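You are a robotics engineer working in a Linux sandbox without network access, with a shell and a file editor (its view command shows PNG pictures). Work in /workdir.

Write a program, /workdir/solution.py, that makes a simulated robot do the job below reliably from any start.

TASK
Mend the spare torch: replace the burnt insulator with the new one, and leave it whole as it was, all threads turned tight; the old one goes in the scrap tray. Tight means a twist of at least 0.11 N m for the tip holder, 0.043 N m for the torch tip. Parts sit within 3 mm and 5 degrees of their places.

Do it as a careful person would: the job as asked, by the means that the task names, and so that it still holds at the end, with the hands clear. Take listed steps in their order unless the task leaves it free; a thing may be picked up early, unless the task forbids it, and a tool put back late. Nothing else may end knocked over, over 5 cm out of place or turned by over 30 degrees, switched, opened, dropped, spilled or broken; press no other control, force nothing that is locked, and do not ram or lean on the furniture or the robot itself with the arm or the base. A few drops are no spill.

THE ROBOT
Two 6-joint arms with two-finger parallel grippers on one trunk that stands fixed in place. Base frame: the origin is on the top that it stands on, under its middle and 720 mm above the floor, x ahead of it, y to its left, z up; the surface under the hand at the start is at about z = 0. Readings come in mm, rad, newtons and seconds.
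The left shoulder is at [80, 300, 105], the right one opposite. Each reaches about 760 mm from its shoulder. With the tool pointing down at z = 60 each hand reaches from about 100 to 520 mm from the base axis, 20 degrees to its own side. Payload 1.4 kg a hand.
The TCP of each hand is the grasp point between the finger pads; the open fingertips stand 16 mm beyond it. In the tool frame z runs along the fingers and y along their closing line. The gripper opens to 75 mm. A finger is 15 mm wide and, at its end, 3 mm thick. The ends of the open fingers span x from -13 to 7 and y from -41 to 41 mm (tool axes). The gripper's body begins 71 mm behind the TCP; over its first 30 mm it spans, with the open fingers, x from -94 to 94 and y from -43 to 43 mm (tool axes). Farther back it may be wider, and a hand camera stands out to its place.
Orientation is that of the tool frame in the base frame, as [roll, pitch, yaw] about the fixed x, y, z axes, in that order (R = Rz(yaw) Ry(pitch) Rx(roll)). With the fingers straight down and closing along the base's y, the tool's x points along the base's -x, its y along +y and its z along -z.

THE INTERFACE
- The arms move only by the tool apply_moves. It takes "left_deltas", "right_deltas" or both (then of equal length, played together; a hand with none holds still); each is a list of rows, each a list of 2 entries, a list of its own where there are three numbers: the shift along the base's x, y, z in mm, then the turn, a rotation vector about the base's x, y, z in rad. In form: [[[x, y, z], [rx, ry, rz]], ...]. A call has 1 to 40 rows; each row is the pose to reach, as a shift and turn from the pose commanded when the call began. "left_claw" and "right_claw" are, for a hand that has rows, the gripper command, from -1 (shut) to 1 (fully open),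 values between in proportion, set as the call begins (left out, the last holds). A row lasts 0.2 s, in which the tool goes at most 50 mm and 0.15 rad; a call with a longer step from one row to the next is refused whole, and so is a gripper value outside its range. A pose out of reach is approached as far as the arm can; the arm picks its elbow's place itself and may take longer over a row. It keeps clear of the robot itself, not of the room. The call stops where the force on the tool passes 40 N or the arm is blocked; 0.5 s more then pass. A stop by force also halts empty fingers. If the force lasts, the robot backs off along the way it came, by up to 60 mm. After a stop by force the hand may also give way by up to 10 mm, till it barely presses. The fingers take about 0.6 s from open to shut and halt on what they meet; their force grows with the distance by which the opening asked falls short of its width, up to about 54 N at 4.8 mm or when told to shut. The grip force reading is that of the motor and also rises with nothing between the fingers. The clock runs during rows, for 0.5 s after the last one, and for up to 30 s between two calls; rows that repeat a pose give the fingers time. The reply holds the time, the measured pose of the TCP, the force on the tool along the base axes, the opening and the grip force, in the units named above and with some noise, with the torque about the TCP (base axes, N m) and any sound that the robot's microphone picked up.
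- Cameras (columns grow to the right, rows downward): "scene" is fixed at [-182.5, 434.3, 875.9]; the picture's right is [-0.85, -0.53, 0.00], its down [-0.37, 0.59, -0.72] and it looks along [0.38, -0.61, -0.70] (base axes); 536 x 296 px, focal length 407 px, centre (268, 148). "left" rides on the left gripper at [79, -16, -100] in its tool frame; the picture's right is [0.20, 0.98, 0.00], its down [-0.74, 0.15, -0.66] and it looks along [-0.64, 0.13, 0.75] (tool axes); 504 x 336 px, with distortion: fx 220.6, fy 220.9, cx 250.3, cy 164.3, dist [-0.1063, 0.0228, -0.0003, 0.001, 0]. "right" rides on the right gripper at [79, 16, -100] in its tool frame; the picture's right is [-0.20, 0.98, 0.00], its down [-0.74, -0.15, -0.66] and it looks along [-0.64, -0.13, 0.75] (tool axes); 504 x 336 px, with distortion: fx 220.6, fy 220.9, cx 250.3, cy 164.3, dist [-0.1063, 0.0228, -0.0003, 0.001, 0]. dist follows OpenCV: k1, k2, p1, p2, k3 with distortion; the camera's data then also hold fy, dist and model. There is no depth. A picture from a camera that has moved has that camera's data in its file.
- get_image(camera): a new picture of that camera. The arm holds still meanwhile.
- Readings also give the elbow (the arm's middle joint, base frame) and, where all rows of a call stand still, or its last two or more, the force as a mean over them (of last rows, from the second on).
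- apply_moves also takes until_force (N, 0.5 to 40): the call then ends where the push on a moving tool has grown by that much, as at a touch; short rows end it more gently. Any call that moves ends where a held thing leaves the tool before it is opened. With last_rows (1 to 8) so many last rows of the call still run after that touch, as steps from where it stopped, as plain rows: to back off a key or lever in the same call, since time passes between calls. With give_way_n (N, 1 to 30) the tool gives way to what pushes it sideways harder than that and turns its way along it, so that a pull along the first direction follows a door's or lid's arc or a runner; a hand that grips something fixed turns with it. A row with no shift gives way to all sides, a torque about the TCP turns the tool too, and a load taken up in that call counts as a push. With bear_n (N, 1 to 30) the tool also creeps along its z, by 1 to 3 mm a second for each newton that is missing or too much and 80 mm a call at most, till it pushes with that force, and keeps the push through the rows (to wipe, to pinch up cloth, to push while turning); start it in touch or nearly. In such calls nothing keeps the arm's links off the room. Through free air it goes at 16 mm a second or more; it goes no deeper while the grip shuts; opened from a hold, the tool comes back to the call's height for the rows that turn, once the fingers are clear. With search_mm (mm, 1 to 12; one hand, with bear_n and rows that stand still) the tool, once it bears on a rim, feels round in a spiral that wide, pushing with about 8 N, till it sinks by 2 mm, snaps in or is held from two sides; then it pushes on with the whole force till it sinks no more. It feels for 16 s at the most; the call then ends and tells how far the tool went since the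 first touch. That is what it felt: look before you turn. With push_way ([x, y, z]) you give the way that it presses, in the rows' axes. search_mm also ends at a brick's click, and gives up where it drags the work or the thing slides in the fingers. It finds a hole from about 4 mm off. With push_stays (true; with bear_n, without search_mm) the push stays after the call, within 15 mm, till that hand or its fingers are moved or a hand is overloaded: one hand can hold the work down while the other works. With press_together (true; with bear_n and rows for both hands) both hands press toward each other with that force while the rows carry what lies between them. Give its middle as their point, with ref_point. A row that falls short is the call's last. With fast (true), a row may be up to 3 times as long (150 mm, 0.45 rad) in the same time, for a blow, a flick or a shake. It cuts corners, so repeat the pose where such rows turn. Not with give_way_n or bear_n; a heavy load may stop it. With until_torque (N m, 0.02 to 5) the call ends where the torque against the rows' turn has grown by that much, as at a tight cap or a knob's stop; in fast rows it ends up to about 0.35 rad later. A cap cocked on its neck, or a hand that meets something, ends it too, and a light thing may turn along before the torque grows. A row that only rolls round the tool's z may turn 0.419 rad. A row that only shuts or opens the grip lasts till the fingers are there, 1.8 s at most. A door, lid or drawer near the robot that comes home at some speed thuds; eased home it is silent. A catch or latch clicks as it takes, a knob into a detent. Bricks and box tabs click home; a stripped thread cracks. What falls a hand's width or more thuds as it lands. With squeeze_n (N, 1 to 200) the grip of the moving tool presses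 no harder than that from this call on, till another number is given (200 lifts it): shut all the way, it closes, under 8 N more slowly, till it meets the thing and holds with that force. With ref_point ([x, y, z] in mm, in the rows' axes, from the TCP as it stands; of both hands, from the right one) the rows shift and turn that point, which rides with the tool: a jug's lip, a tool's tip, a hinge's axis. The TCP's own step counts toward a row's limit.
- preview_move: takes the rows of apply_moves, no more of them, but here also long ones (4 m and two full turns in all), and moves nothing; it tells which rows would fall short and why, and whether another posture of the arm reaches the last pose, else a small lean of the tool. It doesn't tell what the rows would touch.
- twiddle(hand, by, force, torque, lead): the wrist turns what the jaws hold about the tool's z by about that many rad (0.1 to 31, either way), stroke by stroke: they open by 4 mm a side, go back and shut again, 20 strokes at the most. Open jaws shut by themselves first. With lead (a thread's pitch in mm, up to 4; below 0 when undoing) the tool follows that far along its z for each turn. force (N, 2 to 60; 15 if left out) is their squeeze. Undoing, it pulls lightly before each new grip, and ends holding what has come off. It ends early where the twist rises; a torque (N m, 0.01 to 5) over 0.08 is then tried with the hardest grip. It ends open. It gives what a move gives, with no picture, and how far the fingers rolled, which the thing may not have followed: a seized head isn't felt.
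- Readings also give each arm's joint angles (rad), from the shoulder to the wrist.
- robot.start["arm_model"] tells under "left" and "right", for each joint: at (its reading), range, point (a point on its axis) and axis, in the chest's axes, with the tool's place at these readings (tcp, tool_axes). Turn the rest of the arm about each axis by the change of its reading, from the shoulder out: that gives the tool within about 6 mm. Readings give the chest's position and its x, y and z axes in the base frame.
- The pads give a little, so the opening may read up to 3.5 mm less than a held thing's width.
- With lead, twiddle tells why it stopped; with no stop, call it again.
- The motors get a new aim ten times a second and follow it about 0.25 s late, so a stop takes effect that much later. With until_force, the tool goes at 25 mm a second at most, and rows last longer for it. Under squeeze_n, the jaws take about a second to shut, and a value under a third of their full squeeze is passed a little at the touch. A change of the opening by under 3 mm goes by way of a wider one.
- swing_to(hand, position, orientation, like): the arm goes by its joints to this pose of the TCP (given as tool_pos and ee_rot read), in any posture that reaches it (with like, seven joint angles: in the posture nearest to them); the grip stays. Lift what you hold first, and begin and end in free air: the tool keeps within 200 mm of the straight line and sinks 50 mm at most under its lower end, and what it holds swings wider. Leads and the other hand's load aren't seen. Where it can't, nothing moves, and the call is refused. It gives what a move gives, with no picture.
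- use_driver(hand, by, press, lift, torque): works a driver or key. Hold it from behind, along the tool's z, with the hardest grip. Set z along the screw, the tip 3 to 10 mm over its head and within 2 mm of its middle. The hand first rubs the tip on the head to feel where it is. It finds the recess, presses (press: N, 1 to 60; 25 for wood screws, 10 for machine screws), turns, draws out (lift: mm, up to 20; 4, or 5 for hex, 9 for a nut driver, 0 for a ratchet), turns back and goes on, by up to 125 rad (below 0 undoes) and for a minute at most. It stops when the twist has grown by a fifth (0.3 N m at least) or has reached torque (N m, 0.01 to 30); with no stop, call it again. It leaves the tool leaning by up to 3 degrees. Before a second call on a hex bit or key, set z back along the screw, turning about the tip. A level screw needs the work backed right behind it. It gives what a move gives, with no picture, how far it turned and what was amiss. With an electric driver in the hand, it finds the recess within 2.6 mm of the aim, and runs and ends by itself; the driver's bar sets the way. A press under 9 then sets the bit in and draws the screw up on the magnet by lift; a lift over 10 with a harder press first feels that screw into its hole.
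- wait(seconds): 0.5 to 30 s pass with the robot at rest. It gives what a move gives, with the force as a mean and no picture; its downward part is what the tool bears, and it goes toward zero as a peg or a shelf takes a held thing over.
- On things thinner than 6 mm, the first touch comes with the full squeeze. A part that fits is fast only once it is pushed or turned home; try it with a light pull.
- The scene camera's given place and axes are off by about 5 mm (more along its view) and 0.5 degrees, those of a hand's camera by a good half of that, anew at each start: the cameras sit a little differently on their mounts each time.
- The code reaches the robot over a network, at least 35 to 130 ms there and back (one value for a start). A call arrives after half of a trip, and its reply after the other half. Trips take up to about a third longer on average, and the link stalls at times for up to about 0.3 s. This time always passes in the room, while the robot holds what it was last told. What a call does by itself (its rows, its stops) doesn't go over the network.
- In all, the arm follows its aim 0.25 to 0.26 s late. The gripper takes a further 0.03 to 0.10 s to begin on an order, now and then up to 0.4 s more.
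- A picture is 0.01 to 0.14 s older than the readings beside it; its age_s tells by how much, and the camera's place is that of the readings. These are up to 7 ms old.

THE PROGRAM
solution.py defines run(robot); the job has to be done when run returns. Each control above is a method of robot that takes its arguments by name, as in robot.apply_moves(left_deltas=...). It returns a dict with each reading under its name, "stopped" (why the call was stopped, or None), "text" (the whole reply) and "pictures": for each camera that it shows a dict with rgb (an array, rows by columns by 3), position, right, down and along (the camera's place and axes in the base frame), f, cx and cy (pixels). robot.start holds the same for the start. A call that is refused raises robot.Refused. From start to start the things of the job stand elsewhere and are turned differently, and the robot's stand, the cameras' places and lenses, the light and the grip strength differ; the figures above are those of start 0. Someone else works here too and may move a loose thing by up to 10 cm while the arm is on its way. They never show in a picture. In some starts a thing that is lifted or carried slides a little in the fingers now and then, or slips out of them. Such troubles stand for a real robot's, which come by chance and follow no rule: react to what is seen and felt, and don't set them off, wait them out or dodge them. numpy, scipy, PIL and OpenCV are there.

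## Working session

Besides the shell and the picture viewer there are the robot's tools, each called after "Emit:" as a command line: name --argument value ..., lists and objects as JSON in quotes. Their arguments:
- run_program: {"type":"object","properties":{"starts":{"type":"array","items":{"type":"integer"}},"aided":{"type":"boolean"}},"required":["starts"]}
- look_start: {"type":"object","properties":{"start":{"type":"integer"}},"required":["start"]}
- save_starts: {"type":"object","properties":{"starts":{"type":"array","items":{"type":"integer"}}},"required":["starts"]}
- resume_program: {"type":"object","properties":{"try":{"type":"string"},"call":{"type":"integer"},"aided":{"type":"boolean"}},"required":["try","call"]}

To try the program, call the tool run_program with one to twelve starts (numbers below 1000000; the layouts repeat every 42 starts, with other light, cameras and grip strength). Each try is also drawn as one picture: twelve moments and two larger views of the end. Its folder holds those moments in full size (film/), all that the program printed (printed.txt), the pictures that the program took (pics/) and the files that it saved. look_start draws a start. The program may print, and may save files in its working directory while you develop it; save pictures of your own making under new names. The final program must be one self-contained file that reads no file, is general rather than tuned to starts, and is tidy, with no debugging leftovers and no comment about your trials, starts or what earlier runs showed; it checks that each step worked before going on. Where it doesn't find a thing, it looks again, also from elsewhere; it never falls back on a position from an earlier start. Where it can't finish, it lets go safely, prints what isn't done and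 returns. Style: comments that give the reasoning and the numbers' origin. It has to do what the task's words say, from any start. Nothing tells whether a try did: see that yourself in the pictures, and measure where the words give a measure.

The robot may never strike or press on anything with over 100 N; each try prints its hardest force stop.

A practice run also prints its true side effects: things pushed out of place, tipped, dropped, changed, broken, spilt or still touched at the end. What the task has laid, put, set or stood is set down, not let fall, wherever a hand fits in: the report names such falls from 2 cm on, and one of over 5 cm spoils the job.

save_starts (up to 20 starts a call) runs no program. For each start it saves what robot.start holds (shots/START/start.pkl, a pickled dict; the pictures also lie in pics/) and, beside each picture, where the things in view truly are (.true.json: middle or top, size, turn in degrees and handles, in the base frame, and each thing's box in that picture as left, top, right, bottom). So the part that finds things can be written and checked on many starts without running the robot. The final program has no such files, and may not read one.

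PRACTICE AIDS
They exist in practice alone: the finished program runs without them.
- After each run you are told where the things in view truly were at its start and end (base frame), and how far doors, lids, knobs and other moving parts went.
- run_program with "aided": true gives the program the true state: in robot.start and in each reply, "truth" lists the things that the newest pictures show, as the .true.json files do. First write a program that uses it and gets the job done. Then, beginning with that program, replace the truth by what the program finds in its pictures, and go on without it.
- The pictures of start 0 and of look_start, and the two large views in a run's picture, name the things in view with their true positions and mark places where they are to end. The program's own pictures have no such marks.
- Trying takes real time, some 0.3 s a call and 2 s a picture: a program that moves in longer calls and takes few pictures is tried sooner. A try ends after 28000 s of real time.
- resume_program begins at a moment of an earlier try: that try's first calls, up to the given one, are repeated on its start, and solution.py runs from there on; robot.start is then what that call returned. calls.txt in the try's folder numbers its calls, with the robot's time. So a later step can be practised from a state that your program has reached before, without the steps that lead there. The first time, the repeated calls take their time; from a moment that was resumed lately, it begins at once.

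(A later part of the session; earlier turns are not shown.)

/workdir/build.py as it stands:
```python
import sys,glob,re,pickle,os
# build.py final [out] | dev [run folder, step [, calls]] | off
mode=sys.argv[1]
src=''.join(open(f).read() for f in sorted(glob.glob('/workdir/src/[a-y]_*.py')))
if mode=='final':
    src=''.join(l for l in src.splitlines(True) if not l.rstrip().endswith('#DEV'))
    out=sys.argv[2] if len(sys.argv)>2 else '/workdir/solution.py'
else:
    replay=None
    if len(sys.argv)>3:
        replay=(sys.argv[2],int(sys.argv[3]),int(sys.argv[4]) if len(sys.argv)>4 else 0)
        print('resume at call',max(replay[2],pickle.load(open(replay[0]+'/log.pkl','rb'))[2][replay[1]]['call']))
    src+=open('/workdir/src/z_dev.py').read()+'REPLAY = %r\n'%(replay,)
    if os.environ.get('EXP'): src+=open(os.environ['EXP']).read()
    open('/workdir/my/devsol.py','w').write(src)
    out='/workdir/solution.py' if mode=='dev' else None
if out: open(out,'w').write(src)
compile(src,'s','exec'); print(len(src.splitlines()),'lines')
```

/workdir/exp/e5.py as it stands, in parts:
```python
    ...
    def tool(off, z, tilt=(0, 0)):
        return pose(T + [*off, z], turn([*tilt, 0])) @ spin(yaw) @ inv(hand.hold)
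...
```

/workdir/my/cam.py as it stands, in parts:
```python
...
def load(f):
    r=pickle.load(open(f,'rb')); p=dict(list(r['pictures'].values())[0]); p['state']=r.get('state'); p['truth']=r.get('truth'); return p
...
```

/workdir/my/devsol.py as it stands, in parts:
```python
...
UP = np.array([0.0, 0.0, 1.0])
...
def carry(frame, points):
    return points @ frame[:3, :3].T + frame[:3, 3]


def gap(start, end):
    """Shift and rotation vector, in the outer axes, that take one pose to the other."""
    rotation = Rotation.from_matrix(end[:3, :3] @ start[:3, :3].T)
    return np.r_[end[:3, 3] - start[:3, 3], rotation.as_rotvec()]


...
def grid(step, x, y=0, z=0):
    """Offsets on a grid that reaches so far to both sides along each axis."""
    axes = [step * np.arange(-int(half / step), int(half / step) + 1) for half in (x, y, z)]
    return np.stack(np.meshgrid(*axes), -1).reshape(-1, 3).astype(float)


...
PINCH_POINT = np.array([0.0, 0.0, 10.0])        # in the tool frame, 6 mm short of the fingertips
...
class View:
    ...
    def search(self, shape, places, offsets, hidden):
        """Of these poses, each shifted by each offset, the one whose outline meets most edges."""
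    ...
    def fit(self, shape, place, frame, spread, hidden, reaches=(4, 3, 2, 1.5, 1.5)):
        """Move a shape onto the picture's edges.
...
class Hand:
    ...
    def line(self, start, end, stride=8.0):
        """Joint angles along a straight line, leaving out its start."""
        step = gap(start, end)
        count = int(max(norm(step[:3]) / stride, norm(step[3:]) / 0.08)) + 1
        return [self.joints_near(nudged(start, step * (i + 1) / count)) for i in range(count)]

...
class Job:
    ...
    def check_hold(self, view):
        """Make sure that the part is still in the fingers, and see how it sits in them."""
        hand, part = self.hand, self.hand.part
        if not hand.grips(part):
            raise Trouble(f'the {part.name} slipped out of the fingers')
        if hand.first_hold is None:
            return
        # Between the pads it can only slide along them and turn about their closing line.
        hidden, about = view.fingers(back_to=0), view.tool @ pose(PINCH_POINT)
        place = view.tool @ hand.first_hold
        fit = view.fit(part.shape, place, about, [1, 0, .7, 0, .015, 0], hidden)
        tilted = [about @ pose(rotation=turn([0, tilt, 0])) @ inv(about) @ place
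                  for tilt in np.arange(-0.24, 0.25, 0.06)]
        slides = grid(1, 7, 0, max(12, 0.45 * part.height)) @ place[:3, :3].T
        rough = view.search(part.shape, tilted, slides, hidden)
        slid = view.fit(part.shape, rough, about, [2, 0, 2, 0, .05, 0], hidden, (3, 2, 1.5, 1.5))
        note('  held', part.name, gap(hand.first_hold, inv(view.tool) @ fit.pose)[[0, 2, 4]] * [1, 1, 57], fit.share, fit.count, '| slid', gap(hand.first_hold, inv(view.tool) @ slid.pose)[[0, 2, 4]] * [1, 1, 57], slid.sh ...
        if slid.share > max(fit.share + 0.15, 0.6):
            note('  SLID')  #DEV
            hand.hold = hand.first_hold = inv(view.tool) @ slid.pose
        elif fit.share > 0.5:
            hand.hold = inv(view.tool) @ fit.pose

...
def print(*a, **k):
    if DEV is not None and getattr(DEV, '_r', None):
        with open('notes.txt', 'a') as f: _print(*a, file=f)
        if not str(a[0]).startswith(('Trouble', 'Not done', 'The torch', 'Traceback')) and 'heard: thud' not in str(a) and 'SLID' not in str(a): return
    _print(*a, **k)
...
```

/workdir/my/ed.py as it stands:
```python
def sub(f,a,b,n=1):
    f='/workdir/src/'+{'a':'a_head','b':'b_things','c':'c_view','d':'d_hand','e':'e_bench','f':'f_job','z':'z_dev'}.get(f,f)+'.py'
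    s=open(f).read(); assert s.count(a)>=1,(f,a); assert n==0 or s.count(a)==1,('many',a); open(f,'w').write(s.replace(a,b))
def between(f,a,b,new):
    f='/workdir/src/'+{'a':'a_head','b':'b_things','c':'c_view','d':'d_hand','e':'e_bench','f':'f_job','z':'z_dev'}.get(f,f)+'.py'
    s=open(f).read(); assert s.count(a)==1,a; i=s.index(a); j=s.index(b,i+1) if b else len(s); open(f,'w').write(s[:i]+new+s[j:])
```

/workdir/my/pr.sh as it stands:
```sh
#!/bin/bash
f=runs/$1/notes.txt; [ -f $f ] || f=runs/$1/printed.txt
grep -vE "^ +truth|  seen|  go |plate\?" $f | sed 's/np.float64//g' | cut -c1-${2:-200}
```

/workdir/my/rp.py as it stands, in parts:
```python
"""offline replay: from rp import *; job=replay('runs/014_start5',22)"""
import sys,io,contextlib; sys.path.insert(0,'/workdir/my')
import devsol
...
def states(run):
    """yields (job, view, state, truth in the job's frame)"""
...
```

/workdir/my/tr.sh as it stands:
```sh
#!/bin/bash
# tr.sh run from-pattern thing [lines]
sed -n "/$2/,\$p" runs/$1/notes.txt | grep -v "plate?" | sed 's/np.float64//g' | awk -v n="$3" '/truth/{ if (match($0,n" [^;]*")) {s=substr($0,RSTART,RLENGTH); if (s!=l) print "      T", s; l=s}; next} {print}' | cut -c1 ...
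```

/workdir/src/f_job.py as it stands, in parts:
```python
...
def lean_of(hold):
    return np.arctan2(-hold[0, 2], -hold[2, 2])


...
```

```bash
cd /workdir; ls runs/039_start93; cat my/moves.py | head -30; my/pr.sh 039_start93 230 | grep -n -B12 -A8 "STOPPED" | grep -v "until_torque\|torque against" | grep -B10 -A8 "force" | head -60
```

```text
calls.txt
film
film.png
log.pkl
notes.txt
pics
printed.txt
solution.py
"""moves.py run... : where each thing was at each picture, when it changed"""
import sys,pickle,numpy as np
for run in sys.argv[1:]:
    start,log,st=pickle.load(open(f'/workdir/runs/{run}/log.pkl','rb')); last={}; print(run,{k:v['call'] for k,v in st.items()})
    for i,(n,k,r) in enumerate([(0,0,start)]+log):
        for t in r.get('truth') or []:
            if 'centre' not in t or t['name']=='torch tip': continue
            c=np.array(t['centre']); o=last.get(t['name'])
            if c[2]>50 and t['name']!='leaflet': last[t['name']]=None; continue
            if o is not None and np.linalg.norm(c-o[0])>4 and c[2]<o[0][2]+5: print('  ',t['name'],o[0],f'(call {o[1]}) ->',c,f'(call {i})',round(np.linalg.norm(c-o[0])),'clock',r['clock'],'hands',np.round(r['right_tool_pos']),np.round(r['left_tool_pos']))
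            last[t['name']]=(c,i)
206-[ 313]   held nozzle [-1.14  1.96 -0.46] 0.80 143 | slid [-1.58  3.12  0.47] 0.74 151 opening 27.80
207-[ 313]   off by [-0.83  0.04 -0.41 -0.14 -0.03 -0.36]
208-[ 316]   held nozzle [-1.23  2.07 -0.41] 0.81 143 | slid [-1.59  2.97  0.3 ] 0.77 150 opening 27.80
209-[ 316]   off by [-0.46  0.32  1.32  0.4  -0.19 -0.19]
210-[ 317]   lowered [ 0.04  0.14 -7.02] [1.0, 2.7, -0.9] [-0.06, 0.03, 0.0]
211-[ 320]   held nozzle [-1.26  1.93 -0.56] 0.78 144 | slid [-1.66  2.99  0.29] 0.74 151 opening 27.80
212-[ 320]   off by [-0.    0.94  1.76  0.13  0.1  -0.08]
213-[ 321]   lowered [-0.19 -1.06 -5.14] [0.3, 1.0, 0.1] [-0.02, -0.02, 0.01]
214-[ 322]   lowered [-0.78 -1.94 11.54] [0.6, 0.8, 14.5] [0.07, -0.02, 0.03]
215-[ 323] ['heard: snap']
216:[ 323]   STOPPED ['heard: snap', 'stops so far: 1, the hardest at 40 N', 'stopped in row 9 (right hand): the force on the tool passed its limit at 40 N (the readings are from after the stop); the commanded pose is now the measured
217-[ 323]   pressed [ 0.64 -0.79 49.08] [1.0, 1.0, 2.0] [0.03, 0.11, 0.01]
218-[ 327]   on torch nozzle [ 0.49 -0.43 50.37] 0.82 166
219-[ 327] STEP 10 clearing the hands cpu 38.08
220-[ 327] travel [ -63.37 -169.59  160.  ] clear 15 at 170.00 170.00 12
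221-The torch is mended.
```

```bash
cd /workdir && my/tr.sh 039_start100 "STEP 9" "torch nozzle" 200 | grep -v "  go \|  seen\|trunk?" | head -60
```

```text
[ 287] STEP 9 fitting the nozzle cpu 21.14
[ 287] plan nozzle ('right', (12.6), 'lean', (0.1), 'swing', (0.39))
[ 287] TAKE nozzle
[ 288] travel [ 97.59  56.74 118.04] clear 9 at 166.82 143.04 7
      T torch nozzle [263.0, -96.0, 44.0]
[ 290]   match nozzle  [97.9  58.93 46.04] 0.83 164
[ 293]   match nozzle  [96.4  54.18 46.04] 0.51 195
[ 293]   off by [-0.97 -4.03  0.34 -0.01  0.24 -0.24]
[ 297]   match nozzle  [96.16 53.27 46.04] 0.51 204
[ 297]   off by [-1.08 -0.77  0.09 -0.02 -0.1  -0.11]
[ 299]   shut 28.50 42.30
      T torch nozzle [264.0, -97.0, 75.0]
[ 301]   held nozzle [-1.15  0.79  0.28] 0.37 148 | slid [-5.93  3.32 -0.05] 0.64 173 opening 28.50
[ 301]   SLID
[ 301] PUT ON nozzle
Trouble in fitting the nozzle: the right hand has no way to put the nozzle down.
[ 302] park nozzle [189. -45.] 15.00 False
[ 302] SET DOWN nozzle
[ 302] travel [ 22.   112.25  73.25] clear 9 at 135.06 135.06 8
      T torch nozzle [191.0, -39.0, 80.0] tilt 1
[ 304]   held nozzle [-0.03  0.01  0.01] 0.64 174 | slid [-0.15  0.35  0.32] 0.64 176 opening 28.50
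[ 305]   lowered [-1.45 -2.56 -1.51] [0.5, -0.7, 8.0] [0.11, 0.0, 0.0]
      T torch nozzle [189.0, -42.0, 44.0]
[ 309]   match nozzle  [ 22.87 112.37  44.4 ] 0.87 161
[ 309] travel [-35.99  -3.89 160.  ] clear 15 at 172.21 172.21 10
[ 324]   match nozzle  [ 24.16 111.54  44.4 ] 0.80 100
[ 324]   match burnt insulator  [-30.68 215.54  11.57] 0.00 0
[ 324]   match nozzle  [ 24.73 112.9   44.4 ] 0.85 96
[ 324]   match burnt insulator  [-35.5  221.67  11.57] 0.77 44
[ 324]   match nozzle  [ 24.34 112.39  44.4 ] 0.73 123
[ 324]   match burnt insulator  [-35.66 219.17  11.57] 0.70 71
[ 324]   match nozzle  [ 15.34 110.89  44.4 ] 0.00 0
[ 324]   match burnt insulator  [-38.66 211.67  11.57] 0.00 0
[ 324]   match nozzle  [ 28.51 123.02  44.4 ] 1.00 16
[ 324]   match burnt insulator  [-50.66 204.17  11.57] 0.00 0
[ 324]   match nozzle  [ 13.51 108.02  44.4 ] 0.00 0
[ 324]   match burnt insulator  [-50.66 204.17  11.57] 0.00 0
[ 324] plan nozzle ('right', (13.0), 'lean', (0.1), 'swing', (0.0))
[ 324] TAKE nozzle
[ 325] travel [ 28.05 122.13 116.4 ] clear 9 at 189.83 116.40 11
[ 327]   match nozzle  [ 25.66 112.47  44.4 ] 0.86 169
Trouble in fitting the nozzle: the nozzle is not where it was.
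[ 329] travel [-35.99  -3.89 160.  ] clear 15 at 170.63 170.63 10
[ 344]   match nozzle  [ 24.39 111.99  44.4 ] 0.79 99
[ 344]   match burnt insulator  [-34.19 211.77  11.57] 0.21 14
[ 344]   match nozzle  [ 24.58 112.81  44.4 ] 0.84 96
[ 344]   match burnt insulator  [-35.59 221.5   11.57] 0.77 44
[ 344]   match nozzle  [ 24.34 112.3   44.4 ] 0.70 122
[ 344]   match burnt insulator  [-35.63 219.13  11.57] 0.69 71
[ 344]   match nozzle  [ 13.84 101.8   44.4 ] 0.00 0
[ 344]   match burnt insulator  [-34.71 208.32  11.57] 0.36 14
[ 344]   match nozzle  [ 24.   113.94  44.4 ] 1.00 20
[ 344]   match burnt insulator  [-50.59 206.5   11.57] 0.00 0
[ 344]   match nozzle  [ 9.   98.94 44.4 ] 0.00 0
[ 344]   match burnt insulator  [-50.59 206.5   11.57] 0.00 0
[ 344] plan nozzle ('right', (12.2), 'lean', (0.1), 'swing', (-0.52))
[ 344] TAKE nozzle
[ 345] travel [ 23.17 113.39 116.4 ] clear 9 at 190.67 116.40 10
[ 347]   match nozzle  [ 24.25 112.73  44.4 ] 0.90 166
[ 350]   match nozzle  [ 24.69 112.98  44.4 ] 0.74 202
```

```bash
cd /workdir && my/tr.sh 039_start105 "STEP 7" "tip holder" 400 | grep -v "  go \|  seen\|trunk?\|match \(nozzle\|burnt\)" | head -120
```

```text
[ 188] STEP 7 screwing the tip holder tight cpu 33.61
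[ 188] plan tip holder ('right', (13.4), 'lean', (0.0), 'swing', (0.52))
[ 188] TAKE tip holder
[ 189] travel [81.5  48.34 73.81] clear 9 at 128.91 113.81 9
      T tip holder [246.0, -6.0, 11.0]
[ 191]   match tip holder  [81.57 48.32 22.81] 0.61 98
[ 193]   match tip holder  [81.64 48.2  22.81] 0.54 138
[ 193]   off by [ 0.86 -0.03 -0.14  0.33 -0.4  -0.05]
[ 195]   shut 16.50 40.40
      T tip holder [245.0, -5.0, 43.0]
[ 197]   held tip holder [-1.17  0.55 -0.67] 0.65 92 | slid [-3.32  3.37 -4.79] 0.56 84 opening 16.50
[ 197] stroke 240.00 -0.07
[ 197] PUT ON tip holder
[ 197] travel [  1.4   0.1 132.9] clear 9 at 121.51 132.90 25
      T tip holder [167.0, -58.0, 122.0]
[ 199]   held tip holder [-0.51  0.09 -0.38] 0.55 92 | slid [  6.73  18.47 -12.44] 0.38 100 opening 16.50
      T tip holder [165.0, -57.0, 114.0]
[ 202]   held tip holder [-0.47  0.13 -0.25] 0.52 92 | slid [  4.63  18.49 -13.02] 0.64 97 opening 16.50
[ 202]   off by [-0.54  1.41  0.57 -0.05  0.03  0.15]
[ 203]   lowered [ 0.24 -1.45  3.76] [-0.2, -0.7, 10.2] [0.02, 0.07, -0.01]
Trouble in screwing the tip holder tight: the right hand cannot reach [165. -53. 114.].
[ 204] park tip holder [243.  -3.] 13.44 False
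[ 204] SET DOWN tip holder
[ 204] travel [82.92 49.36 58.46] clear 15 at 143.46 143.46 26
      T tip holder [245.0, -5.0, 47.0] tilt 1
[ 206]   held tip holder [-1.2   0.53 -0.7 ] 0.71 91 | slid [-3.45  3.49 -4.85] 0.61 84 opening 16.50
[ 207]   lowered [-0.64  0.55 -0.93] [0.6, 0.6, 6.1] [0.12, 0.0, 0.02]
      T tip holder [246.0, -4.0, 11.0]
[ 211]   match tip holder  [81.86 49.43 24.06] 0.52 97
[ 211] travel [ -21.4  -118.99  160.  ] clear 9 at 114.37 160.00 15
[ 226]   match tip holder  [82.26 49.18 24.06] 0.85 48
[ 226]   match tip holder  [85.21 52.23 24.06] 0.65 37
[ 226]   match tip holder  [82.51 49.3  24.06] 0.79 56
[ 226]   match tip holder  [67.51 34.3  24.06] 0.00 0
[ 226]   match tip holder  [78.59 43.39 24.06] 0.54 85
[ 226]   match tip holder  [67.51 34.3  24.06] 0.00 0
[ 226] plan tip holder ('right', (13.4), 'lean', (0.0), 'swing', (0.52))
[ 226] TAKE tip holder
[ 227] travel [82.51 49.3  75.06] clear 9 at 191.48 115.06 17
[ 229]   match tip holder  [81.77 49.23 24.06] 0.59 99
[ 232]   match tip holder  [81.98 48.33 24.06] 0.50 139
[ 232]   off by [ 0.69 -0.75 -0.4   0.21 -0.02 -0.21]
[ 234]   shut 16.50 42.30
      T tip holder [245.0, -4.0, 43.0]
[ 236]   held tip holder [-1.53  0.71 -1.05] 0.53 92 | slid [-2.98  2.73 -0.37] 0.71 92 opening 16.50
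[ 236]   SLID
[ 236] stroke 240.00 -0.07
[ 236] PUT ON tip holder
[ 236] travel [  2.39   0.18 136.02] clear 9 at 123.93 136.02 26
      T tip holder [167.0, -58.0, 125.0]
[ 238]   held tip holder [ 0.59 -0.39  0.37] 0.57 92 | slid [ 3.77  9.93 14.6 ] 0.45 105 opening 16.50
      T tip holder [165.0, -57.0, 116.0]
[ 241]   held tip holder [ 0.38 -0.31  0.31] 0.58 91 | slid [ 0.49 10.31  9.53] 0.48 99 opening 16.50
[ 241]   off by [ 0.37  1.45  0.37  0.14 -0.44  0.13]
      T tip holder [166.0, -56.0, 116.0]
[ 243]   held tip holder [ 0.51 -0.37  0.43] 0.59 92 | slid [-0.47 10.41  8.17] 0.43 100 opening 16.50
[ 243]   off by [-0.09  0.81  0.2  -0.06 -0.19  0.13]
[ 244]   lowered [-0.1  -1.34  3.19] [-1.7, 0.4, 10.3] [0.05, 0.1, 0.01]
Trouble in screwing the tip holder tight: the right hand cannot reach [166. -53. 117.].
[ 245] park tip holder [243.  -3.] 13.44 False
[ 245] SET DOWN tip holder
[ 245] travel [82.88 48.16 61.63] clear 15 at 146.63 146.63 26
      T tip holder [246.0, -3.0, 48.0] tilt 1
[ 247]   held tip holder [-0.06 -0.1  -0.14] 0.69 90 | slid [-0.62  0.96  0.19] 0.70 90 opening 16.50
[ 248]   lowered [-0.58 -0.39 -2.25] [0.4, 1.1, 5.8] [0.09, 0.01, 0.0]
      T tip holder [246.0, -5.0, 11.0]
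[ 252]   match tip holder  [81.18 48.68 22.73] 0.60 96
[ 252] travel [ -21.35 -119.02  160.  ] clear 9 at 114.51 160.00 15
[ 267]   match tip holder  [80.3  46.9  22.73] 0.65 48
[ 267]   match tip holder  [82.73 49.99 22.73] 0.79 34
[ 267]   match tip holder  [81.7  48.69 22.73] 0.79 57
[ 267]   match tip holder  [66.7  33.69 22.73] 0.00 0
[ 267]   match tip holder  [78.47 44.13 22.73] 0.54 81
[ 267]   match tip holder  [66.7  33.69 22.73] 0.00 0
[ 267] plan tip holder ('right', (13.4), 'lean', (0.0), 'swing', (0.52))
[ 267] TAKE tip holder
[ 268] travel [81.7  48.69 73.73] clear 9 at 190.80 113.73 17
[ 270]   match tip holder  [81.09 48.61 22.73] 0.61 98
[ 273]   match tip holder  [81.32 48.52 22.73] 0.58 139
[ 273]   off by [ 0.59  0.17  0.07  0.1   0.07 -0.02]
[ 275]   shut 16.50 40.20
      T tip holder [245.0, -5.0, 43.0]
[ 277]   held tip holder [-1.37  0.63 -0.81] 0.70 91 | slid [-1.92  1.32 -0.78] 0.73 89 opening 16.50
[ 277] stroke 240.00 -0.07
[ 277] PUT ON tip holder
[ 277] travel [  1.96   0.14 132.9 ] clear 9 at 121.64 132.90 26
      T tip holder [167.0, -57.0, 123.0] tilt 1
[ 279]   held tip holder [-0.57  0.03 -0.41] 0.57 91 | slid [  5.    22.5  -12.24] 0.64 103 opening 16.50
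      T tip holder [166.0, -56.0, 115.0]
[ 281]   held tip holder [-0.42  0.06 -0.3 ] 0.53 92 | slid [  3.73  20.63 -12.51] 0.54 96 opening 16.50
[ 281]   off by [-1.21  0.61 -0.22  0.01 -0.22  0.33]
[ 282]   lowered [ 1.26 -1.57  4.79] [-1.4, 0.0, 9.6] [0.01, 0.06, 0.02]
Trouble in screwing the tip holder tight: the right hand cannot reach [165. -53. 114.].
[ 283] park tip holder [243.  -3.] 13.44 False
[ 283] SET DOWN tip holder
[ 283] travel [82.91 49.02 58.3 ] clear 15 at 143.30 143.30 26
      T tip holder [246.0, -3.0, 45.0] tilt 1
[ 285]   held tip holder [-1.22  0.46 -0.88] 0.63 91 | slid [-1.87  1.33 -0.73] 0.73 89 opening 16.50
[ 286]   lowered [-0.16  0.58 -0.48] [-0.5, 1.2, 7.3] [0.1, -0.01, -0.01]
      T tip holder [246.0, -4.0, 11.0]
[ 290]   match tip holder  [81.49 49.49 24.52] 0.52 97
[ 290] travel [ -21.36 -119.02  160.  ] clear 9 at 114.67 160.00 15
[ 305]   match tip holder  [80.1  46.98 24.52] 0.65 48
[ 305]   match tip holder  [82.21 50.32 24.52] 0.83 35
[ 305]   match tip holder  [81.65 48.73 24.52] 0.77 57
[ 305]   match tip holder  [66.65 33.73 24.52] 0.00 0
[ 305]   match tip holder  [78.51 43.48 24.52] 0.51 79
[ 305]   match tip holder  [66.65 33.73 24.52] 0.00 0
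[ 305] plan tip holder ('right', (13.4), 'lean', (0.0), 'swing', (0.52))
[ 305] TAKE tip holder
[ 306] travel [81.65 48.73 75.52] clear 9 at 192.07 115.52 17
[ 308]   match tip holder  [81.55 49.66 24.52] 0.57 97
[ 311]   match tip holder  [81.32 47.58 24.52] 0.51 140
[ 311]   off by [-0.67 -1.18  0.49  0.03 -0.18  0.22]
[ 313]   shut 16.50 40.80
      T tip holder [247.0, -5.0, 43.0]
[ 315]   held tip holder [-2.1   0.78 -1.59] 0.46 91 | slid [-4.78  5.13  1.4 ] 0.60 88 opening 16.50
[ 315] stroke 240.00 -0.07
[ 315] PUT ON tip holder
[ 315] travel [ -0.3   -0.02 132.81] clear 9 at 124.50 132.81 26
```

```bash
cd /workdir && my/tr.sh 039_start105 "^\[ 315\] PUT ON" "tip holder" 900 | grep -v "  go \|trunk?\|match \(nozzle\|burnt\)" | head -48; echo ...;  my/tr.sh 039_start105 "^\[ 332\]" "tip holder" 900 | grep -v "  go \|  seen\|trunk?\|match \|on torch\|twisted\|shut\|off by" | sed -n '4,60p'
```

```text
[ 315] PUT ON tip holder
[ 315] travel [ -0.3   -0.02 132.81] clear 9 at 124.50 132.81 26
      T tip holder [165.0, -59.0, 121.0]
[ 317]   seen [ 1.13 -1.84  1.1   0.16 -0.34 -0.33] 0.99 349 at [  2.69  -2.9  133.39]
[ 317]   held tip holder [-1.07  0.42 -0.63] 0.47 92 | slid [ 3.85  6.58 12.73] 0.47 108 opening 16.50
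      T tip holder [163.0, -57.0, 113.0] tilt 1
[ 319]   seen [-0.03 -0.73  0.46  0.25 -0.19 -0.02] 0.99 364 at [  0.05  -1.67 125.29]
[ 319]   held tip holder [-1.69  0.51 -1.24] 0.47 91 | slid [  5.91  18.82 -10.54] 0.66 101 opening 16.50
[ 319]   SLID
[ 319]   off by [-13.48   0.68  16.48   0.54 -10.87   0.48]
      T tip holder [150.0, -57.0, 127.0] tilt 10
[ 322]   seen [-0.93  0.16 -1.24 -0.13  0.38  0.1 ] 0.99 341 at [-14.98  -0.71 139.3 ]
[ 322]   held tip holder [0.83 0.07 0.48] 0.16 105 | slid [-2.36 20.17 -9.07] 0.59 91 opening 16.50
[ 322]   off by [ 1.55 -0.28  2.47  0.21 -1.02 -0.2 ]
      T tip holder [151.0, -57.0, 128.0] tilt 10
[ 325]   seen [-0.16 -0.02 -0.1   0.02 -0.14  0.07] 1.00 338 at [-14.27  -0.86 140.04]
[ 325]   held tip holder [1.14 0.1  0.79] 0.29 105 | slid [ -7.03  20.99 -12.89] 0.37 94 opening 16.50
[ 325]   off by [ 0.84 -0.13  1.73  0.16 -0.43 -0.2 ]
[ 326]   lowered [-0.69  0.03 -4.82] [0.2, 0.7, 0.1] [0.0, 0.02, 0.02]
[ 327]   lowered [-0.07 -1.37 -5.24] [0.1, -2.4, -3.1] [0.02, -0.02, 0.04]
[ 330]   twisted [ 23.59  -8.97  -4.29  -0.     0.76 119.45] 16.50 [0.01, 0.06, 0.03] [1.6, 1.3, 0.1] None
[ 332] ['heard: thud']
      T tip holder [224.0, -74.0, 9.0] tilt 90
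[ 336]   seen [-0.09  0.46  1.04  0.3  -0.04  0.21] 0.99 373 at [ -0.5    0.41 119.17]
[ 336]   off by [ 0.5  -0.41 -2.17 -0.41  0.11 -0.15]
[ 338]   seen [-0.48  0.17  0.15  0.06  0.05 -0.  ] 0.99 378 at [ -0.22   0.42 115.75]
[ 338]   off by [ 0.22 -0.42  1.25  0.34 -0.02 -0.11]
[ 338]   on torch tip holder [ 0.03 -0.43 88.26] 0.14 132
[ 340]   shut 7.20 49.80
Trouble in screwing the tip holder tight: the fingers did not get hold of the tip holder.
[ 342] FIND tip holder
[ 343]   seen [-0.12 -0.45 -0.35 -0.14 -0.01 -0.03] 0.99 376 at [  0.81   0.21 115.75]
[ 343]   match tip holder  [-269.81    9.38   23.  ] 0.05 42
[ 343]   match tip holder lying [-288.64   10.5     9.2 ] 0.22 50
[ 343]   match tip holder  [-23.2  194.45  27.  ] 0.29 92
[ 343]   match tip holder lying [-22.49 215.23   9.2 ] 0.29 99
[ 343]   match tip holder  [   9.01 -136.83   23.  ] 0.25 107
[ 343]   match tip holder lying [   9.47 -141.4     9.2 ] 0.25 123
[ 343]   match tip holder  [ 57.21 -14.33  23.  ] 0.21 100
[ 343]   match tip holder lying [54.08 -9.76  9.2 ] 0.39 123
[ 343]   match tip holder  [ 41.05 155.42  23.  ] 0.26 112
[ 343]   match tip holder lying [ 32.79 134.13  13.2 ] 0.46 121
[ 343] travel [ -43.29 -107.89  160.  ] clear 9 at 125.75 160.00 32
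[ 349] mount [  79.23  -14.34 -101.81] 0.86 115
[ 351]   seen no plate 0.00 0
[ 353]   seen no plate 0.00 0
[ 355]   seen no plate 0.00 0
[ 357]   seen [-0.02 11.02  2.63  4.19  2.27  1.1 ] 0.75 209 at [ 23.92 278.85 191.23]
...
[ 342] FIND tip holder
[ 343] travel [ -43.29 -107.89  160.  ] clear 9 at 125.75 160.00 32
[ 349] mount [  79.23  -14.34 -101.81] 0.86 115
[ 362] travel [ 32.79 134.13  91.  ] clear 9 at 188.51 116.00 9
[ 365] travel [ 32.79 134.13  91.  ] clear 9 at 115.20 115.20 15
[ 367] travel [-21.95 225.1  160.  ] clear 9 at 116.75 160.00 15
[ 382] travel [-39.89 215.78 160.  ] clear 15 at 189.98 160.00 3
[ 386] travel [ 74.01 -42.99  91.  ] clear 9 at 193.99 116.00 25
[ 389] travel [ 74.01 -42.99  91.  ] clear 9 at 114.19 114.19 15
[ 391] plan tip holder ('right', (-29.2), 'lean', (-1.25), 'swing', (0.61))
[ 391] TAKE tip holder
[ 392] travel [ 63.54 -24.4   58.  ] clear 15 at 128.00 128.00 8
Trouble in screwing the tip holder tight: the tip holder is not where it was.
[ 397] FIND tip holder
[ 399] travel [ 63.01 -30.73  91.  ] clear 15 at 131.00 131.00 14
[ 401] plan tip holder ('right', (-29.4), 'lean', (2.3), 'swing', (-1.72))
[ 401] TAKE tip holder
[ 402] travel [ 57.91 -18.51  58.  ] clear 15 at 128.00 128.00 33
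      T tip holder [223.0, -74.0, 9.0] tilt 90
      T tip holder [223.0, -75.0, 43.0] tilt 90
[ 415]   held tip holder [ 2.04  0.22 -1.61] 0.51 85 | slid [ 2.12  0.8  -3.52] 0.58 83 opening 16.20
[ 415] park tip holder [ 315.5  -319.08] 12.08 True
[ 415] SET DOWN tip holder
[ 415] travel [ 160.06 -273.84   59.28] clear 9 at 124.22 124.22 17
      T tip holder [325.0, -324.0, 44.0] tilt 84
[ 417]   held tip holder [ 2.1   0.32 -1.36] 0.44 84 | slid [ 1.56  0.87 13.83] 0.36 86 opening 16.20
[ 418]   lowered [-1.03 -1.32  3.25] [-1.9, 2.7, 9.4] [0.15, 0.11, 0.01]
      T tip holder [330.0, -324.0, 9.0] tilt 90
[ 423] travel [ 165.81 -287.19   91.  ] clear 15 at 128.36 128.36 19
[ 425] plan tip holder ('right', (12.1), 'lean', (1.07), 'swing', (-0.96))
[ 425] TAKE tip holder
[ 426] travel [ 167.18 -280.89   58.  ] clear 15 at 128.00 128.00 11
[ 430]   lowered [-2.08  1.39  4.2 ] [0.1, -1.4, 6.0] [-0.05, -0.02, -0.07]
[ 430]   floor 9.20 -> 13.40
      T tip holder [332.0, -325.0, 41.0] tilt 90
[ 442]   held tip holder [-0.78  1.17  0.19] 0.70 111 | slid [-4.65  6.58 -6.42] 0.56 115 opening 18.60
[ 442] park tip holder [246.  -3.] 12.27 False
[ 442] SET DOWN tip holder
[ 442] travel [78.51 49.47 63.64] clear 9 at 233.60 233.60 29
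      T tip holder [252.0, -9.0, 48.0] tilt 16
[ 446]   lowered [ 0.64 -0.73 -1.26] [0.0, -1.1, 3.4] [-0.02, 0.03, 0.04]
[ 450] travel [86.77 49.32 91.  ] clear 9 at 128.04 128.04 22
      T tip holder [251.0, -8.0, 11.0]
[ 452] plan tip holder ('right', (13.4), 'lean', (0.0), 'swing', (0.52))
[ 452] TAKE tip holder
[ 453] travel [86.21 45.96 74.  ] clear 9 at 114.00 114.00 5
      T tip holder [250.0, -10.0, 42.0] tilt 1
[ 462]   held tip holder [ 0.81  0.9  -0.78] 0.78 94 | slid [-0.27  2.07 -3.78] 0.62 90 opening 16.50
[ 462] stroke 240.00 -0.07
[ 462] PUT ON tip holder
[ 462] travel [ -0.63  -0.05 134.21] clear 9 at 122.01 134.21 25
      T tip holder [166.0, -55.0, 125.0] tilt 1
[ 464]   held tip holder [ 1.52  0.72 -0.12] 0.68 96 | slid [ 4.69 10.19 12.6 ] 0.40 110 opening 16.50
      T tip holder [164.0, -55.0, 116.0]
[ 467]   held tip holder [ 1.06  0.66 -0.59] 0.63 94 | slid [5.17 4.56 4.17] 0.50 106 opening 16.50
      T tip holder [166.0, -56.0, 115.0]
[ 470]   held tip holder [ 1.3   0.77 -0.31] 0.64 94 | slid [0.04 9.9  4.21] 0.41 98 opening 16.50
```

```bash
cd /workdir && cat my/heldstat.py my/dump.py my/thold.py | head -120; ls runs/*/views.pkl | wc -l; ls runs/*/views.pkl | tr '\n' ' '
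```

```text
import re,sys,glob,numpy as np
R=[]
for f in sys.argv[1:]:
    for l in open(f+'/notes.txt'):
        m=re.match(r'\[ *(\d+)\] +held (.*?) \[(.*?)\] ([\d.]+) (\d+) \| slid \[(.*?)\] ([\d.]+) (\d+)',l)
        if m: R.append((f[5:],int(m[1]),m[2],np.array(m[3].split(),float),float(m[4]),np.array(m[6].split(),float),float(m[7])))
for n in sorted({r[2] for r in R}):
    S=[r for r in R if r[2]==n]
    print(n,len(S),'fit share pct',np.percentile([r[4] for r in S],[5,25,50,75,95]).round(2))
    for r in S:
        if r[6]>max(r[4]+.1,.6): print('    ',r[0],r[1],r[3],r[4],'|',r[5],r[6])
"""dump.py run... : replay a run with its own code; keep the state at each picture"""
import sys,importlib.util,io,contextlib,pickle,copy,os
for run in sys.argv[1:]:
    spec=importlib.util.spec_from_file_location('m',f'/workdir/runs/{run}/solution.py'); m=importlib.util.module_from_spec(spec); sys.modules['m']=m; spec.loader.exec_module(m)
    out=[]; obs=m.Job.observe
    def o(job,carve=True):
        v=obs(job,carve); h=job.hand; b=job.bench
        if b.torch is not None:
            out.append(copy.deepcopy(dict(call=len(m.DEV.log),side=h.side,tool=v.tool,mount=v.mount,opening=v.opening,anchored=v.anchored,torch=b.torch,tray=b.tray,
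              places={p.name:p.place for p in b.parts},held=h.part and h.part.name,hold=h.hold,first_hold=h.first_hold)))
        return v
    m.Job.observe=o
    step=min(pickle.load(open(f'/workdir/runs/{run}/log.pkl','rb'))[2])
    with contextlib.redirect_stdout(io.StringIO()): m.run(None,(f'runs/{run}',step,10**6))
    pickle.dump(out,open(f'/workdir/runs/{run}/views.pkl','wb')); print(run,len(out))
import sys,time; sys.path.insert(0,'my')
from rp import *
for run in sys.argv[1:]:
    print(run)
    for job,v,s,T in states(run):
        if s['held'] and s['first_hold'] is not None:
            job.hand.part=[p for p in job.bench.parts if p.name==s['held']][0]
            out=io.StringIO(); t=time.time()
            with contextlib.redirect_stdout(out):
                try: job.check_hold(v)
                except Trouble as e: print(e)
            o=out.getvalue().replace('\n',' ')
            if 'SLID' in o or s['held']=='nozzle' and '-v' in os.environ.get('F',''): print(s['call'],o[6:],f'{time.time()-t:.2f}s')
18
runs/026_start16/views.pkl runs/027_start43/views.pkl runs/027_start48/views.pkl runs/027_start49/views.pkl runs/027_start50/views.pkl runs/027_start64/views.pkl runs/031_start106/views.pkl runs/031_start124/views.pkl runs/031_start46/views.pkl runs/031_start57/views.pkl runs/031_start60/views.pkl runs/031_start91/views.pkl runs/034_start166/views.pkl runs/034_start66/views.pkl runs/034_start69/views.pkl runs/034_start76/views.pkl runs/034_start77/views.pkl runs/034_start83/views.pkl 
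```

```bash
cd /workdir && (timeout 570 python my/dump.py $(cd runs; ls -d 039_*) > my/o1.txt 2>&1 & timeout 570 python my/dump.py $(cd runs; ls -d 035_* | grep -v "74\|79") 033_start92 033_start91 033_start46 > my/o2.txt 2>&1; wait); cat my/o1.txt my/o2.txt | tr '\n' ';'
```

```text
039_start100 85;039_start105 150;039_start108 70;039_start113 100;039_start115 90;039_start116 113;039_start121 71;039_start93 70;035_start102 69;035_start135 111;035_start59 70;035_start71 91;035_start73 75;035_start88 70;033_start92 83;033_start91 104;033_start46 74;
```

```bash
cd /workdir && python build.py off && cat > my/helddata.py <<'EOF'
"""all views with a held part, with the true offset from the hold as gripped -> my/held.pkl"""
import sys,glob; sys.path.insert(0,'my')
from rp import *
D=[]
for f in sorted(glob.glob('runs/*/views.pkl')):
    run=f.split('/')[1]; grip=None; prev=None
    for job,v,s,T in states(run):
        if not s['held'] or s['first_hold'] is None: grip=None; continue
        if grip is None or prev!=s['held']: grip=s['first_hold']; n=0; ref=None
        prev=s['held']; n+=1
        p=[p for p in job.bench.parts if p.name==s['held']][0]
        if p.name not in T or not (-4<s['opening']-p.width<2): continue
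        c,tilt=T[p.name]; c=c+s['torch'][:3,3]
        place=v.tool@grip; mid=carry(place,(11 if p is job.holder else p.height/2)*UP)
        off=(c-mid)@v.tool[:3,:3]
        D.append(dict(run=run,call=s['call'],name=p.name,grip=grip,off=off,tilt=tilt,btilt=np.degrees(np.arccos(np.clip(place[2,2],-1,1))),anch=s['anchored'],n=n,d=norm(mid[:2]-s['torch'][:2,3]),lean=lean_of(grip)))
pickle.dump(D,open('my/held.pkl','wb')); print(len(D))
last=None
for d in D:
    if d['anch'] and (abs(d['off'][2])>3.5 or abs(d['off'][0])>4 and d['d']<150 or abs(d['tilt']-d['btilt'])>4):
        k=(d['run'],d['name'],tuple(d['grip'][:3,3]))
        if k!=last: print(d['run'],d['call'],d['name'],'n',d['n'],d['off'].round(1),'tilt',d['tilt'],round(d['btilt']),'dist',round(d['d']),'lean',round(d['lean'],1))
        last=k
EOF
python my/helddata.py
```

```text
1974 lines
855
027_start43 197 tip holder n 1 [-4.7 -0.6  1.2] tilt 0 0 dist 108 lean 0.0
027_start48 37 nozzle n 2 [-6.8  2.4  2.2] tilt 1 1 dist 122 lean 0.1
027_start49 238 gas diffuser n 1 [-5.2  0.5  2.3] tilt 0 1 dist 106 lean 0.0
031_start106 317 new insulator n 2 [ 1.4  0.7 -5.9] tilt 1 1 dist 4 lean 0.6
031_start124 66 nozzle n 1 [ 1.9  1.1 16.5] tilt 2 1 dist 1 lean 0.1
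031_start124 163 tip holder n 2 [-4.  -1.8  1.5] tilt 2 1 dist 102 lean 0.0
033_start91 197 tip holder n 1 [-6.5 -1.3  2.7] tilt 0 0 dist 126 lean 0.0
033_start91 269 tip holder n 1 [-4.4 -0.8  2.1] tilt 1 0 dist 121 lean -0.0
033_start92 204 tip holder n 1 [-4.7 -1.1  3.2] tilt 0 1 dist 104 lean 0.0
034_start66 33 nozzle n 2 [ 4.4 -1.5  0.3] tilt 0 1 dist 124 lean 0.1
034_start83 103 tip holder n 2 [4.4 1.9 1.1] tilt 1 1 dist 108 lean -0.0
034_start83 136 burnt insulator n 2 [ 5.6  2.9 -0.7] tilt 1 1 dist 147 lean 0.2
035_start102 313 nozzle n 2 [-7.3 -0.5  3.7] tilt 0 0 dist 8 lean 0.1
035_start135 454 nozzle n 1 [-4.3  0.2  3.8] tilt 0 1 dist 122 lean 0.1
039_start100 301 nozzle n 1 [-6.4  0.5  2.4] tilt 0 0 dist 110 lean 0.1
039_start108 145 new insulator n 1 [-4.2  2.6  2.8] tilt 0 0 dist 106 lean 0.1
039_start108 199 tip holder n 1 [-5.4 -2.2  3.9] tilt 1 1 dist 105 lean 0.0
039_start115 388 nozzle n 1 [ 0.3  1.2 18.4] tilt 1 0 dist 119 lean 0.1
039_start116 37 nozzle n 2 [ 7.3 -2.5  0. ] tilt 0 1 dist 122 lean 0.1
039_start116 120 gas diffuser n 2 [-5.5 -2.1 -1.3] tilt 1 1 dist 114 lean -0.0
039_start116 277 gas diffuser n 1 [-5.6  4.5 -1.1] tilt 0 0 dist 112 lean 0.1
039_start116 394 nozzle n 1 [ 7.8 -2.2 35.4] tilt 0 1 dist 119 lean 0.1
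039_start116 456 nozzle n 1 [6.5 1.7 0.5] tilt 1 0 dist 123 lean 0.1
039_start121 102 tip holder n 2 [ 4.9 -2.4  1.4] tilt 3 1 dist 113 lean 0.0
039_start121 300 nozzle n 1 [1.6 3.2 3.5] tilt 1 1 dist 115 lean 0.1
039_start93 159 new insulator n 1 [ 5.5 -0.9 -0.9] tilt 0 1 dist 136 lean 0.0
039_start93 306 nozzle n 1 [-4.5  0.3  3.6] tilt 1 1 dist 119 lean 0.1
```

```bash
cd /workdir && cp my/devsol.py my/devsol_old.py && cat > /tmp/e7.py <<'EOF'
import sys; sys.path.insert(0,'/workdir/my')
from ed import *
sub('f','''        # Between the pads it can only slide along them and turn about their closing line.
''','''        # It can only turn a little about the pads' closing line, and slide while it fills them.
''')
sub('f','''                  for tilt in np.arange(-0.24, 0.25, 0.06)]
        slides = grid(1, 7, 0, max(12, 0.45 * part.height)) @ place[:3, :3].T
        rough = view.search(part.shape, tilted, slides, hidden)
        slid = view.fit(part.shape, rough, about, [2, 0, 2, 0, .05, 0], hidden, (3, 2, 1.5, 1.5))
''','''                  for tilt in (0, 0.05, -0.05)]
        slides = grid(1, 7, 0, 40)
        pinches = carry(inv(hand.first_hold), PINCH_POINT)[2] - slides[:, 2]
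        slides = slides[(pinches > 2) & (pinches < part.shape[0][0][:, 2].max() + 4)]
        rough = view.search(part.shape, tilted, slides @ place[:3, :3].T, hidden)
        slid = view.fit(part.shape, rough, about, [2, 0, 2, 0, .02, 0], hidden, (3, 2, 1.5, 1.5))
''')
EOF
python /tmp/e7.py; python build.py off; cat > my/heldeval.py <<'EOF'
import sys,glob; sys.path.insert(0,'my')
from rp import *
import importlib
old=importlib.import_module('devsol_old') if 'old' in sys.argv else devsol
class D0: log=[]
old.DEV=D0
D={(d['run'],d['call']):d for d in pickle.load(open('my/held.pkl','rb'))}
E=[]
for run in sorted({k[0] for k in D}):
    g=None
    for job,v,s,T in states(run):
        d=D.get((run,s['call']))
        if d is None: continue
        h=job.hand
        if d['n']==1 or g is None or not np.allclose(g,d['grip']): fh=hd=g=d['grip']
        h.first_hold,h.hold=fh,hd; out=io.StringIO()
        with contextlib.redirect_stdout(out): old.Job.check_hold(job,v)
        fh,hd=h.first_hold,h.hold; p=h.part; m=(11 if p is job.holder else p.height/2)*UP
        est=carry(hd,m)-carry(g,m); err=est-d['off']; tl=np.degrees(gap(g,hd)[4])
        if d['anch']: E.append((p.name,d['d'],err,tl))
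        o=out.getvalue()
        if 'SLID' in o or d['anch'] and d['d']<20 and norm(err[[0,2]])>3.5: print(run[2:],s['call'],'SLID' if 'SLID' in o else '    ',o.split('held ')[1].split(' opening')[0],'true',d['off'][[0,2]].round(1),'err',err[[0,2]].round(1),'d',round(d['d']))
for n in sorted({e[0] for e in E}):
    A=np.array([[*e[2][[0,2]],e[3]] for e in E if e[0]==n and e[1]<20]); print(n,len(A),'mean',A.mean(0),'sd',A.std(0),'max',abs(A).max(0))
EOF
(python my/heldeval.py old > my/o1.txt 2>&1 & python my/heldeval.py > my/o2.txt 2>&1; wait); tail -5 my/o1.txt; grep -c SLID my/o1.txt; cut -c1-175 my/o2.txt
```

```text
1976 lines
burnt insulator 34 mean [-0.93  1.1   0.33] sd [0.8  1.31 0.97] max [3.26 4.59 3.5 ]
gas diffuser 125 mean [-0.01 -0.07 -0.2 ] sd [0.77 0.97 0.36] max [2.56 3.09 1.43]
new insulator 100 mean [-0.63  1.09 -0.12] sd [0.48 1.03 0.36] max [2.22 5.92 1.19]
nozzle 166 mean [ 0.17 -0.1   0.19] sd [0.89 0.81 0.67] max [2.76 2.21 2.77]
tip holder 146 mean [-0.08  0.85 -0.2 ] sd [1.82 2.57 1.66] max [10.4  16.94 10.59]
27
7_start43 199 SLID tip holder [-1.6   1.19 -0.12] 0.53 92 | slid [-2.99  3.86  1.23] 0.70 94 true [-1.8  0.4] err [-1.5  3.4] d 2
7_start49 240      gas diffuser [-1.42  0.59 -1.05] 0.39 101 | slid [ 6.34 10.69  0.03] 0.27 123 true [-2.6  2.4] err [ 2.6 -2.4] d 3
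7_start49 268 SLID tip holder [-0.1   0.73  1.01] 0.59 102 | slid [-0.59  2.22  2.41] 0.77 103 true [1.7 0.8] err [-2.8  1.4] d 123
1_start106 135 SLID burnt insulator [-0.58 -0.67 -0.74] 0.47 81 | slid [-3.27  4.14 -1.38] 0.63 83 true [2.2 2.2] err [-5.4  1.9] d 181
1_start106 317      new insulator [-2.61 -0.83 -0.71] 0.45 92 | slid [ 1.31 -7.96  0.6 ] 0.59 92 true [ 1.4 -5.9] err [-1.4  5.9] d 4
1_start106 320      new insulator [-2.54 -0.87 -0.56] 0.45 92 | slid [-2.11 -1.84 -2.06] 0.46 94 true [-0.  -5.2] err [0.  5.2] d 1
1_start106 323      new insulator [-2.38 -0.82 -0.34] 0.47 93 | slid [-1.5  -3.74 -3.72] 0.46 94 true [ 0.2 -5.2] err [-0.2  5.2] d 1
1_start124 66 SLID nozzle [1.27 0.07 0.4 ] 0.19 136 | slid [ 3.62 16.72  2.76] 0.91 179 true [ 1.9 16.5] err [-0.4  0.5] d 1
1_start124 69 SLID nozzle [0.57 1.83 0.12] 0.65 181 | slid [-0.12  3.41 -0.61] 0.93 177 true [-7.5 24.2] err [ 9.4 -3.8] d 378
1_start124 194 SLID burnt insulator [-0.93  0.37 -0.08] 0.41 83 | slid [-3.67  5.01 -1.42] 0.61 85 true [-0.  -0.2] err [-3.5  5.2] d 1
1_start60 235 SLID tip holder [-1.82  1.1  -0.89] 0.63 95 | slid [-3.51  4.21  1.03] 0.79 97 true [-2.6  1.9] err [-1.1  2.3] d 208
3_start46 126 SLID burnt insulator [-1.16  0.76  0.33] 0.53 91 | slid [-1.85  2.28  1.25] 0.71 90 true [-0.5 -0.1] err [-1.5  2.4] d 0
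3_start46 172 SLID gas diffuser [-1.39  1.22 -0.8 ] 0.52 97 | slid [-3.17  4.64  1.26] 0.71 96 true [1.8 6.3] err [-5.1 -1.7] d 327
3_start91 124 SLID burnt insulator [-1.09  0.25  0.27] 0.45 87 | slid [-1.78  2.16  3.5 ] 0.66 86 true [0.1 0.1] err [-2.3  2.1] d 0
3_start91 197 SLID tip holder [-2.41  0.65 -0.31] 0.47 90 | slid [-4.16  3.94  0.95] 0.71 90 true [-6.5  2.7] err [2.2 1.3] d 126
3_start91 294      tip holder [-2.15  0.1  -1.02] 0.35 89 | slid [-2.5  10.33  3.88] 0.40 94 true [-4.3  3.5] err [ 3.  -2.1] d 1
3_start91 300 SLID tip holder [-2.44 -0.02 -0.71] 0.39 89 | slid [-5.48  5.63  0.44] 0.76 90 true [-6.6  4.2] err [1.  1.4] d 121
3_start92 345 SLID nozzle [-0.2  -0.53 -0.22] 0.52 139 | slid [ 1.56 -3.52  2.71] 0.72 120 true [ 4.9 -0.7] err [-5.4 -2.3] d 179
4_start66 132 SLID burnt insulator [-0.93  0.02 -0.18] 0.40 84 | slid [-0.98  1.3   3.43] 0.62 84 true [2.8 3.4] err [-4.1 -2. ] d 254
4_start76 36 SLID nozzle [0.34 0.02 0.08] 0.08 124 | slid [ 4.05 23.64  1.68] 0.73 173 true [ 4.3 25.6] err [-1.5 -1.8] d 241
4_start76 165 SLID burnt insulator [-0.98  0.19  0.11] 0.41 85 | slid [-2.09  2.72  0.84] 0.69 86 true [-0.1  2. ] err [-2.1  0.7] d 190
4_start77 192 SLID gas diffuser [ 0.62 -0.21  0.12] 0.24 90 | slid [-0.99  4.65 -0.81] 0.64 92 true [0.2 3. ] err [-1.1  1.6] d 1
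5_start102 137 SLID burnt insulator [-0.77 -0.03 -0.56] 0.63 83 | slid [-1.54  2.26  2.81] 0.78 82 true [-0.4  0.1] err [-1.4  2.3] d 1
5_start102 311 SLID nozzle [-0.38  0.29  0.45] 0.15 150 | slid [-6.91  3.88  0.72] 0.60 179 true [-7.   3.5] err [-0.4  0.5] d 129
5_start135 294      tip holder [0.24 0.71 0.56] 0.31 89 | slid [-2.82  9.48  2.27] 0.42 91 true [-3.7  2.7] err [ 3.7 -2. ] d 2
5_start135 296      tip holder [0.07 0.7  0.41] 0.29 90 | slid [-3.08 10.52  3.3 ] 0.38 93 true [-3.7  2.5] err [ 3.6 -1.7] d 2
5_start135 298      tip holder [0.15 0.76 0.63] 0.30 90 | slid [-0.66  8.31  3.52] 0.43 92 true [-3.1  2.6] err [ 3.1 -1.8] d 0
5_start135 304 SLID tip holder [-1.81 -0.67  0.06] 0.49 88 | slid [-4.88  3.98 -3.31] 0.69 87 true [-7.   1.5] err [2.7 2.5] d 209
5_start71 182 SLID tip holder [1.16 1.09 0.49] 0.35 93 | slid [-0.99  7.22 -1.21] 0.70 92 true [9.5 5.6] err [-10.3   1.6] d 381
5_start88 132 SLID burnt insulator [ 0.87  0.03 -0.65] 0.47 86 | slid [-0.57  4.28  1.16] 0.68 85 true [0.9 1.6] err [-1.6  2.7] d 0
9_start100 301 SLID nozzle [-1.15  0.79  0.28] 0.37 148 | slid [-5.93  3.32 -0.05] 0.64 174 true [-6.4  2.4] err [0.5 0.9] d 110
9_start105 125 SLID burnt insulator [-1.07  0.49  0.03] 0.45 88 | slid [-2.01  2.51  0.96] 0.62 88 true [-0.1 -0.1] err [-2.   2.7] d 1
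9_start105 236 SLID tip holder [-1.53  0.71 -1.05] 0.53 92 | slid [-3.07  3.41  0.77] 0.70 93 true [-3.   0.6] err [-0.3  2.8] d 94
9_start105 317      tip holder [-1.07  0.42 -0.63] 0.47 92 | slid [-6.3  10.45 -0.08] 0.34 93 true [-3.1  2.6] err [ 3.1 -2.6] d 4
9_start108 125 SLID burnt insulator [-0.89 -0.53 -0.72] 0.53 83 | slid [-2.8   3.79  0.94] 0.71 82 true [-0.3  0.1] err [-2.6  3.7] d 0
9_start108 145 SLID new insulator [-0.68  1.17 -0.08] 0.68 87 | slid [-3.12  4.15 -2.16] 0.89 89 true [-4.2  2.8] err [1.3 1.3] d 106
9_start108 201 SLID tip holder [-1.58  1.49  0.12] 0.59 97 | slid [-2.8   4.07  1.69] 0.80 100 true [-2.4  0.6] err [-0.7  3.5] d 2
9_start115 161 SLID burnt insulator [-0.69 -0.91 -0.65] 0.50 86 | slid [ 0.06 -2.64 -3.35] 0.66 89 true [-1.5 -0.2] err [ 1.9 -2.6] d 145
9_start115 390 SLID nozzle [-1.79  0.22 -0.32] 0.10 147 | slid [-1.59 19.61  1.74] 0.69 200 true [-1.9 19.6] err [-1.1  0.2] d 16
9_start116 303 SLID tip holder [-0.47  1.04  0.88] 0.53 101 | slid [-2.05  4.44  2.27] 0.70 112 true [ 0.6 -0.2] err [-3.1  4.7] d 1
9_start116 306      tip holder [-0.34 -1.16 -1.17] 0.71 112 | slid [1.08 5.53 2.57] 0.50 113 true [ 0.  -0.9] err [-2.6  4.2] d 1
9_start116 394 SLID nozzle [-0.86 -0.37  0.21] 0.08 143 | slid [ 0.87 34.49  0.03] 0.67 177 true [ 7.8 35.4] err [-6.9 -0.9] d 119
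9_start121 135 SLID burnt insulator [-1.13  0.24  0.16] 0.49 82 | slid [-4.3   5.39 -1.23] 0.67 83 true [-0.3  0.3] err [-3.9  5. ] d 1
burnt insulator 34 mean [-1.08  1.31  0.25] sd [0.92 1.41 0.97] max [3.91 5.2  3.52]
gas diffuser 125 mean [-0.02 -0.03 -0.19] sd [0.77 0.95 0.39] max [2.56 3.09 1.43]
new insulator 100 mean [-0.63  1.09 -0.14] sd [0.48 1.03 0.41] max [2.22 5.92 1.73]
nozzle 166 mean [ 0.16 -0.14  0.24] sd [0.9  0.76 0.76] max [2.76 2.21 2.77]
tip holder 146 mean [-0.34  0.61  0.09] sd [1.13 1.39 0.77] max [3.66 4.7  2.83]
```

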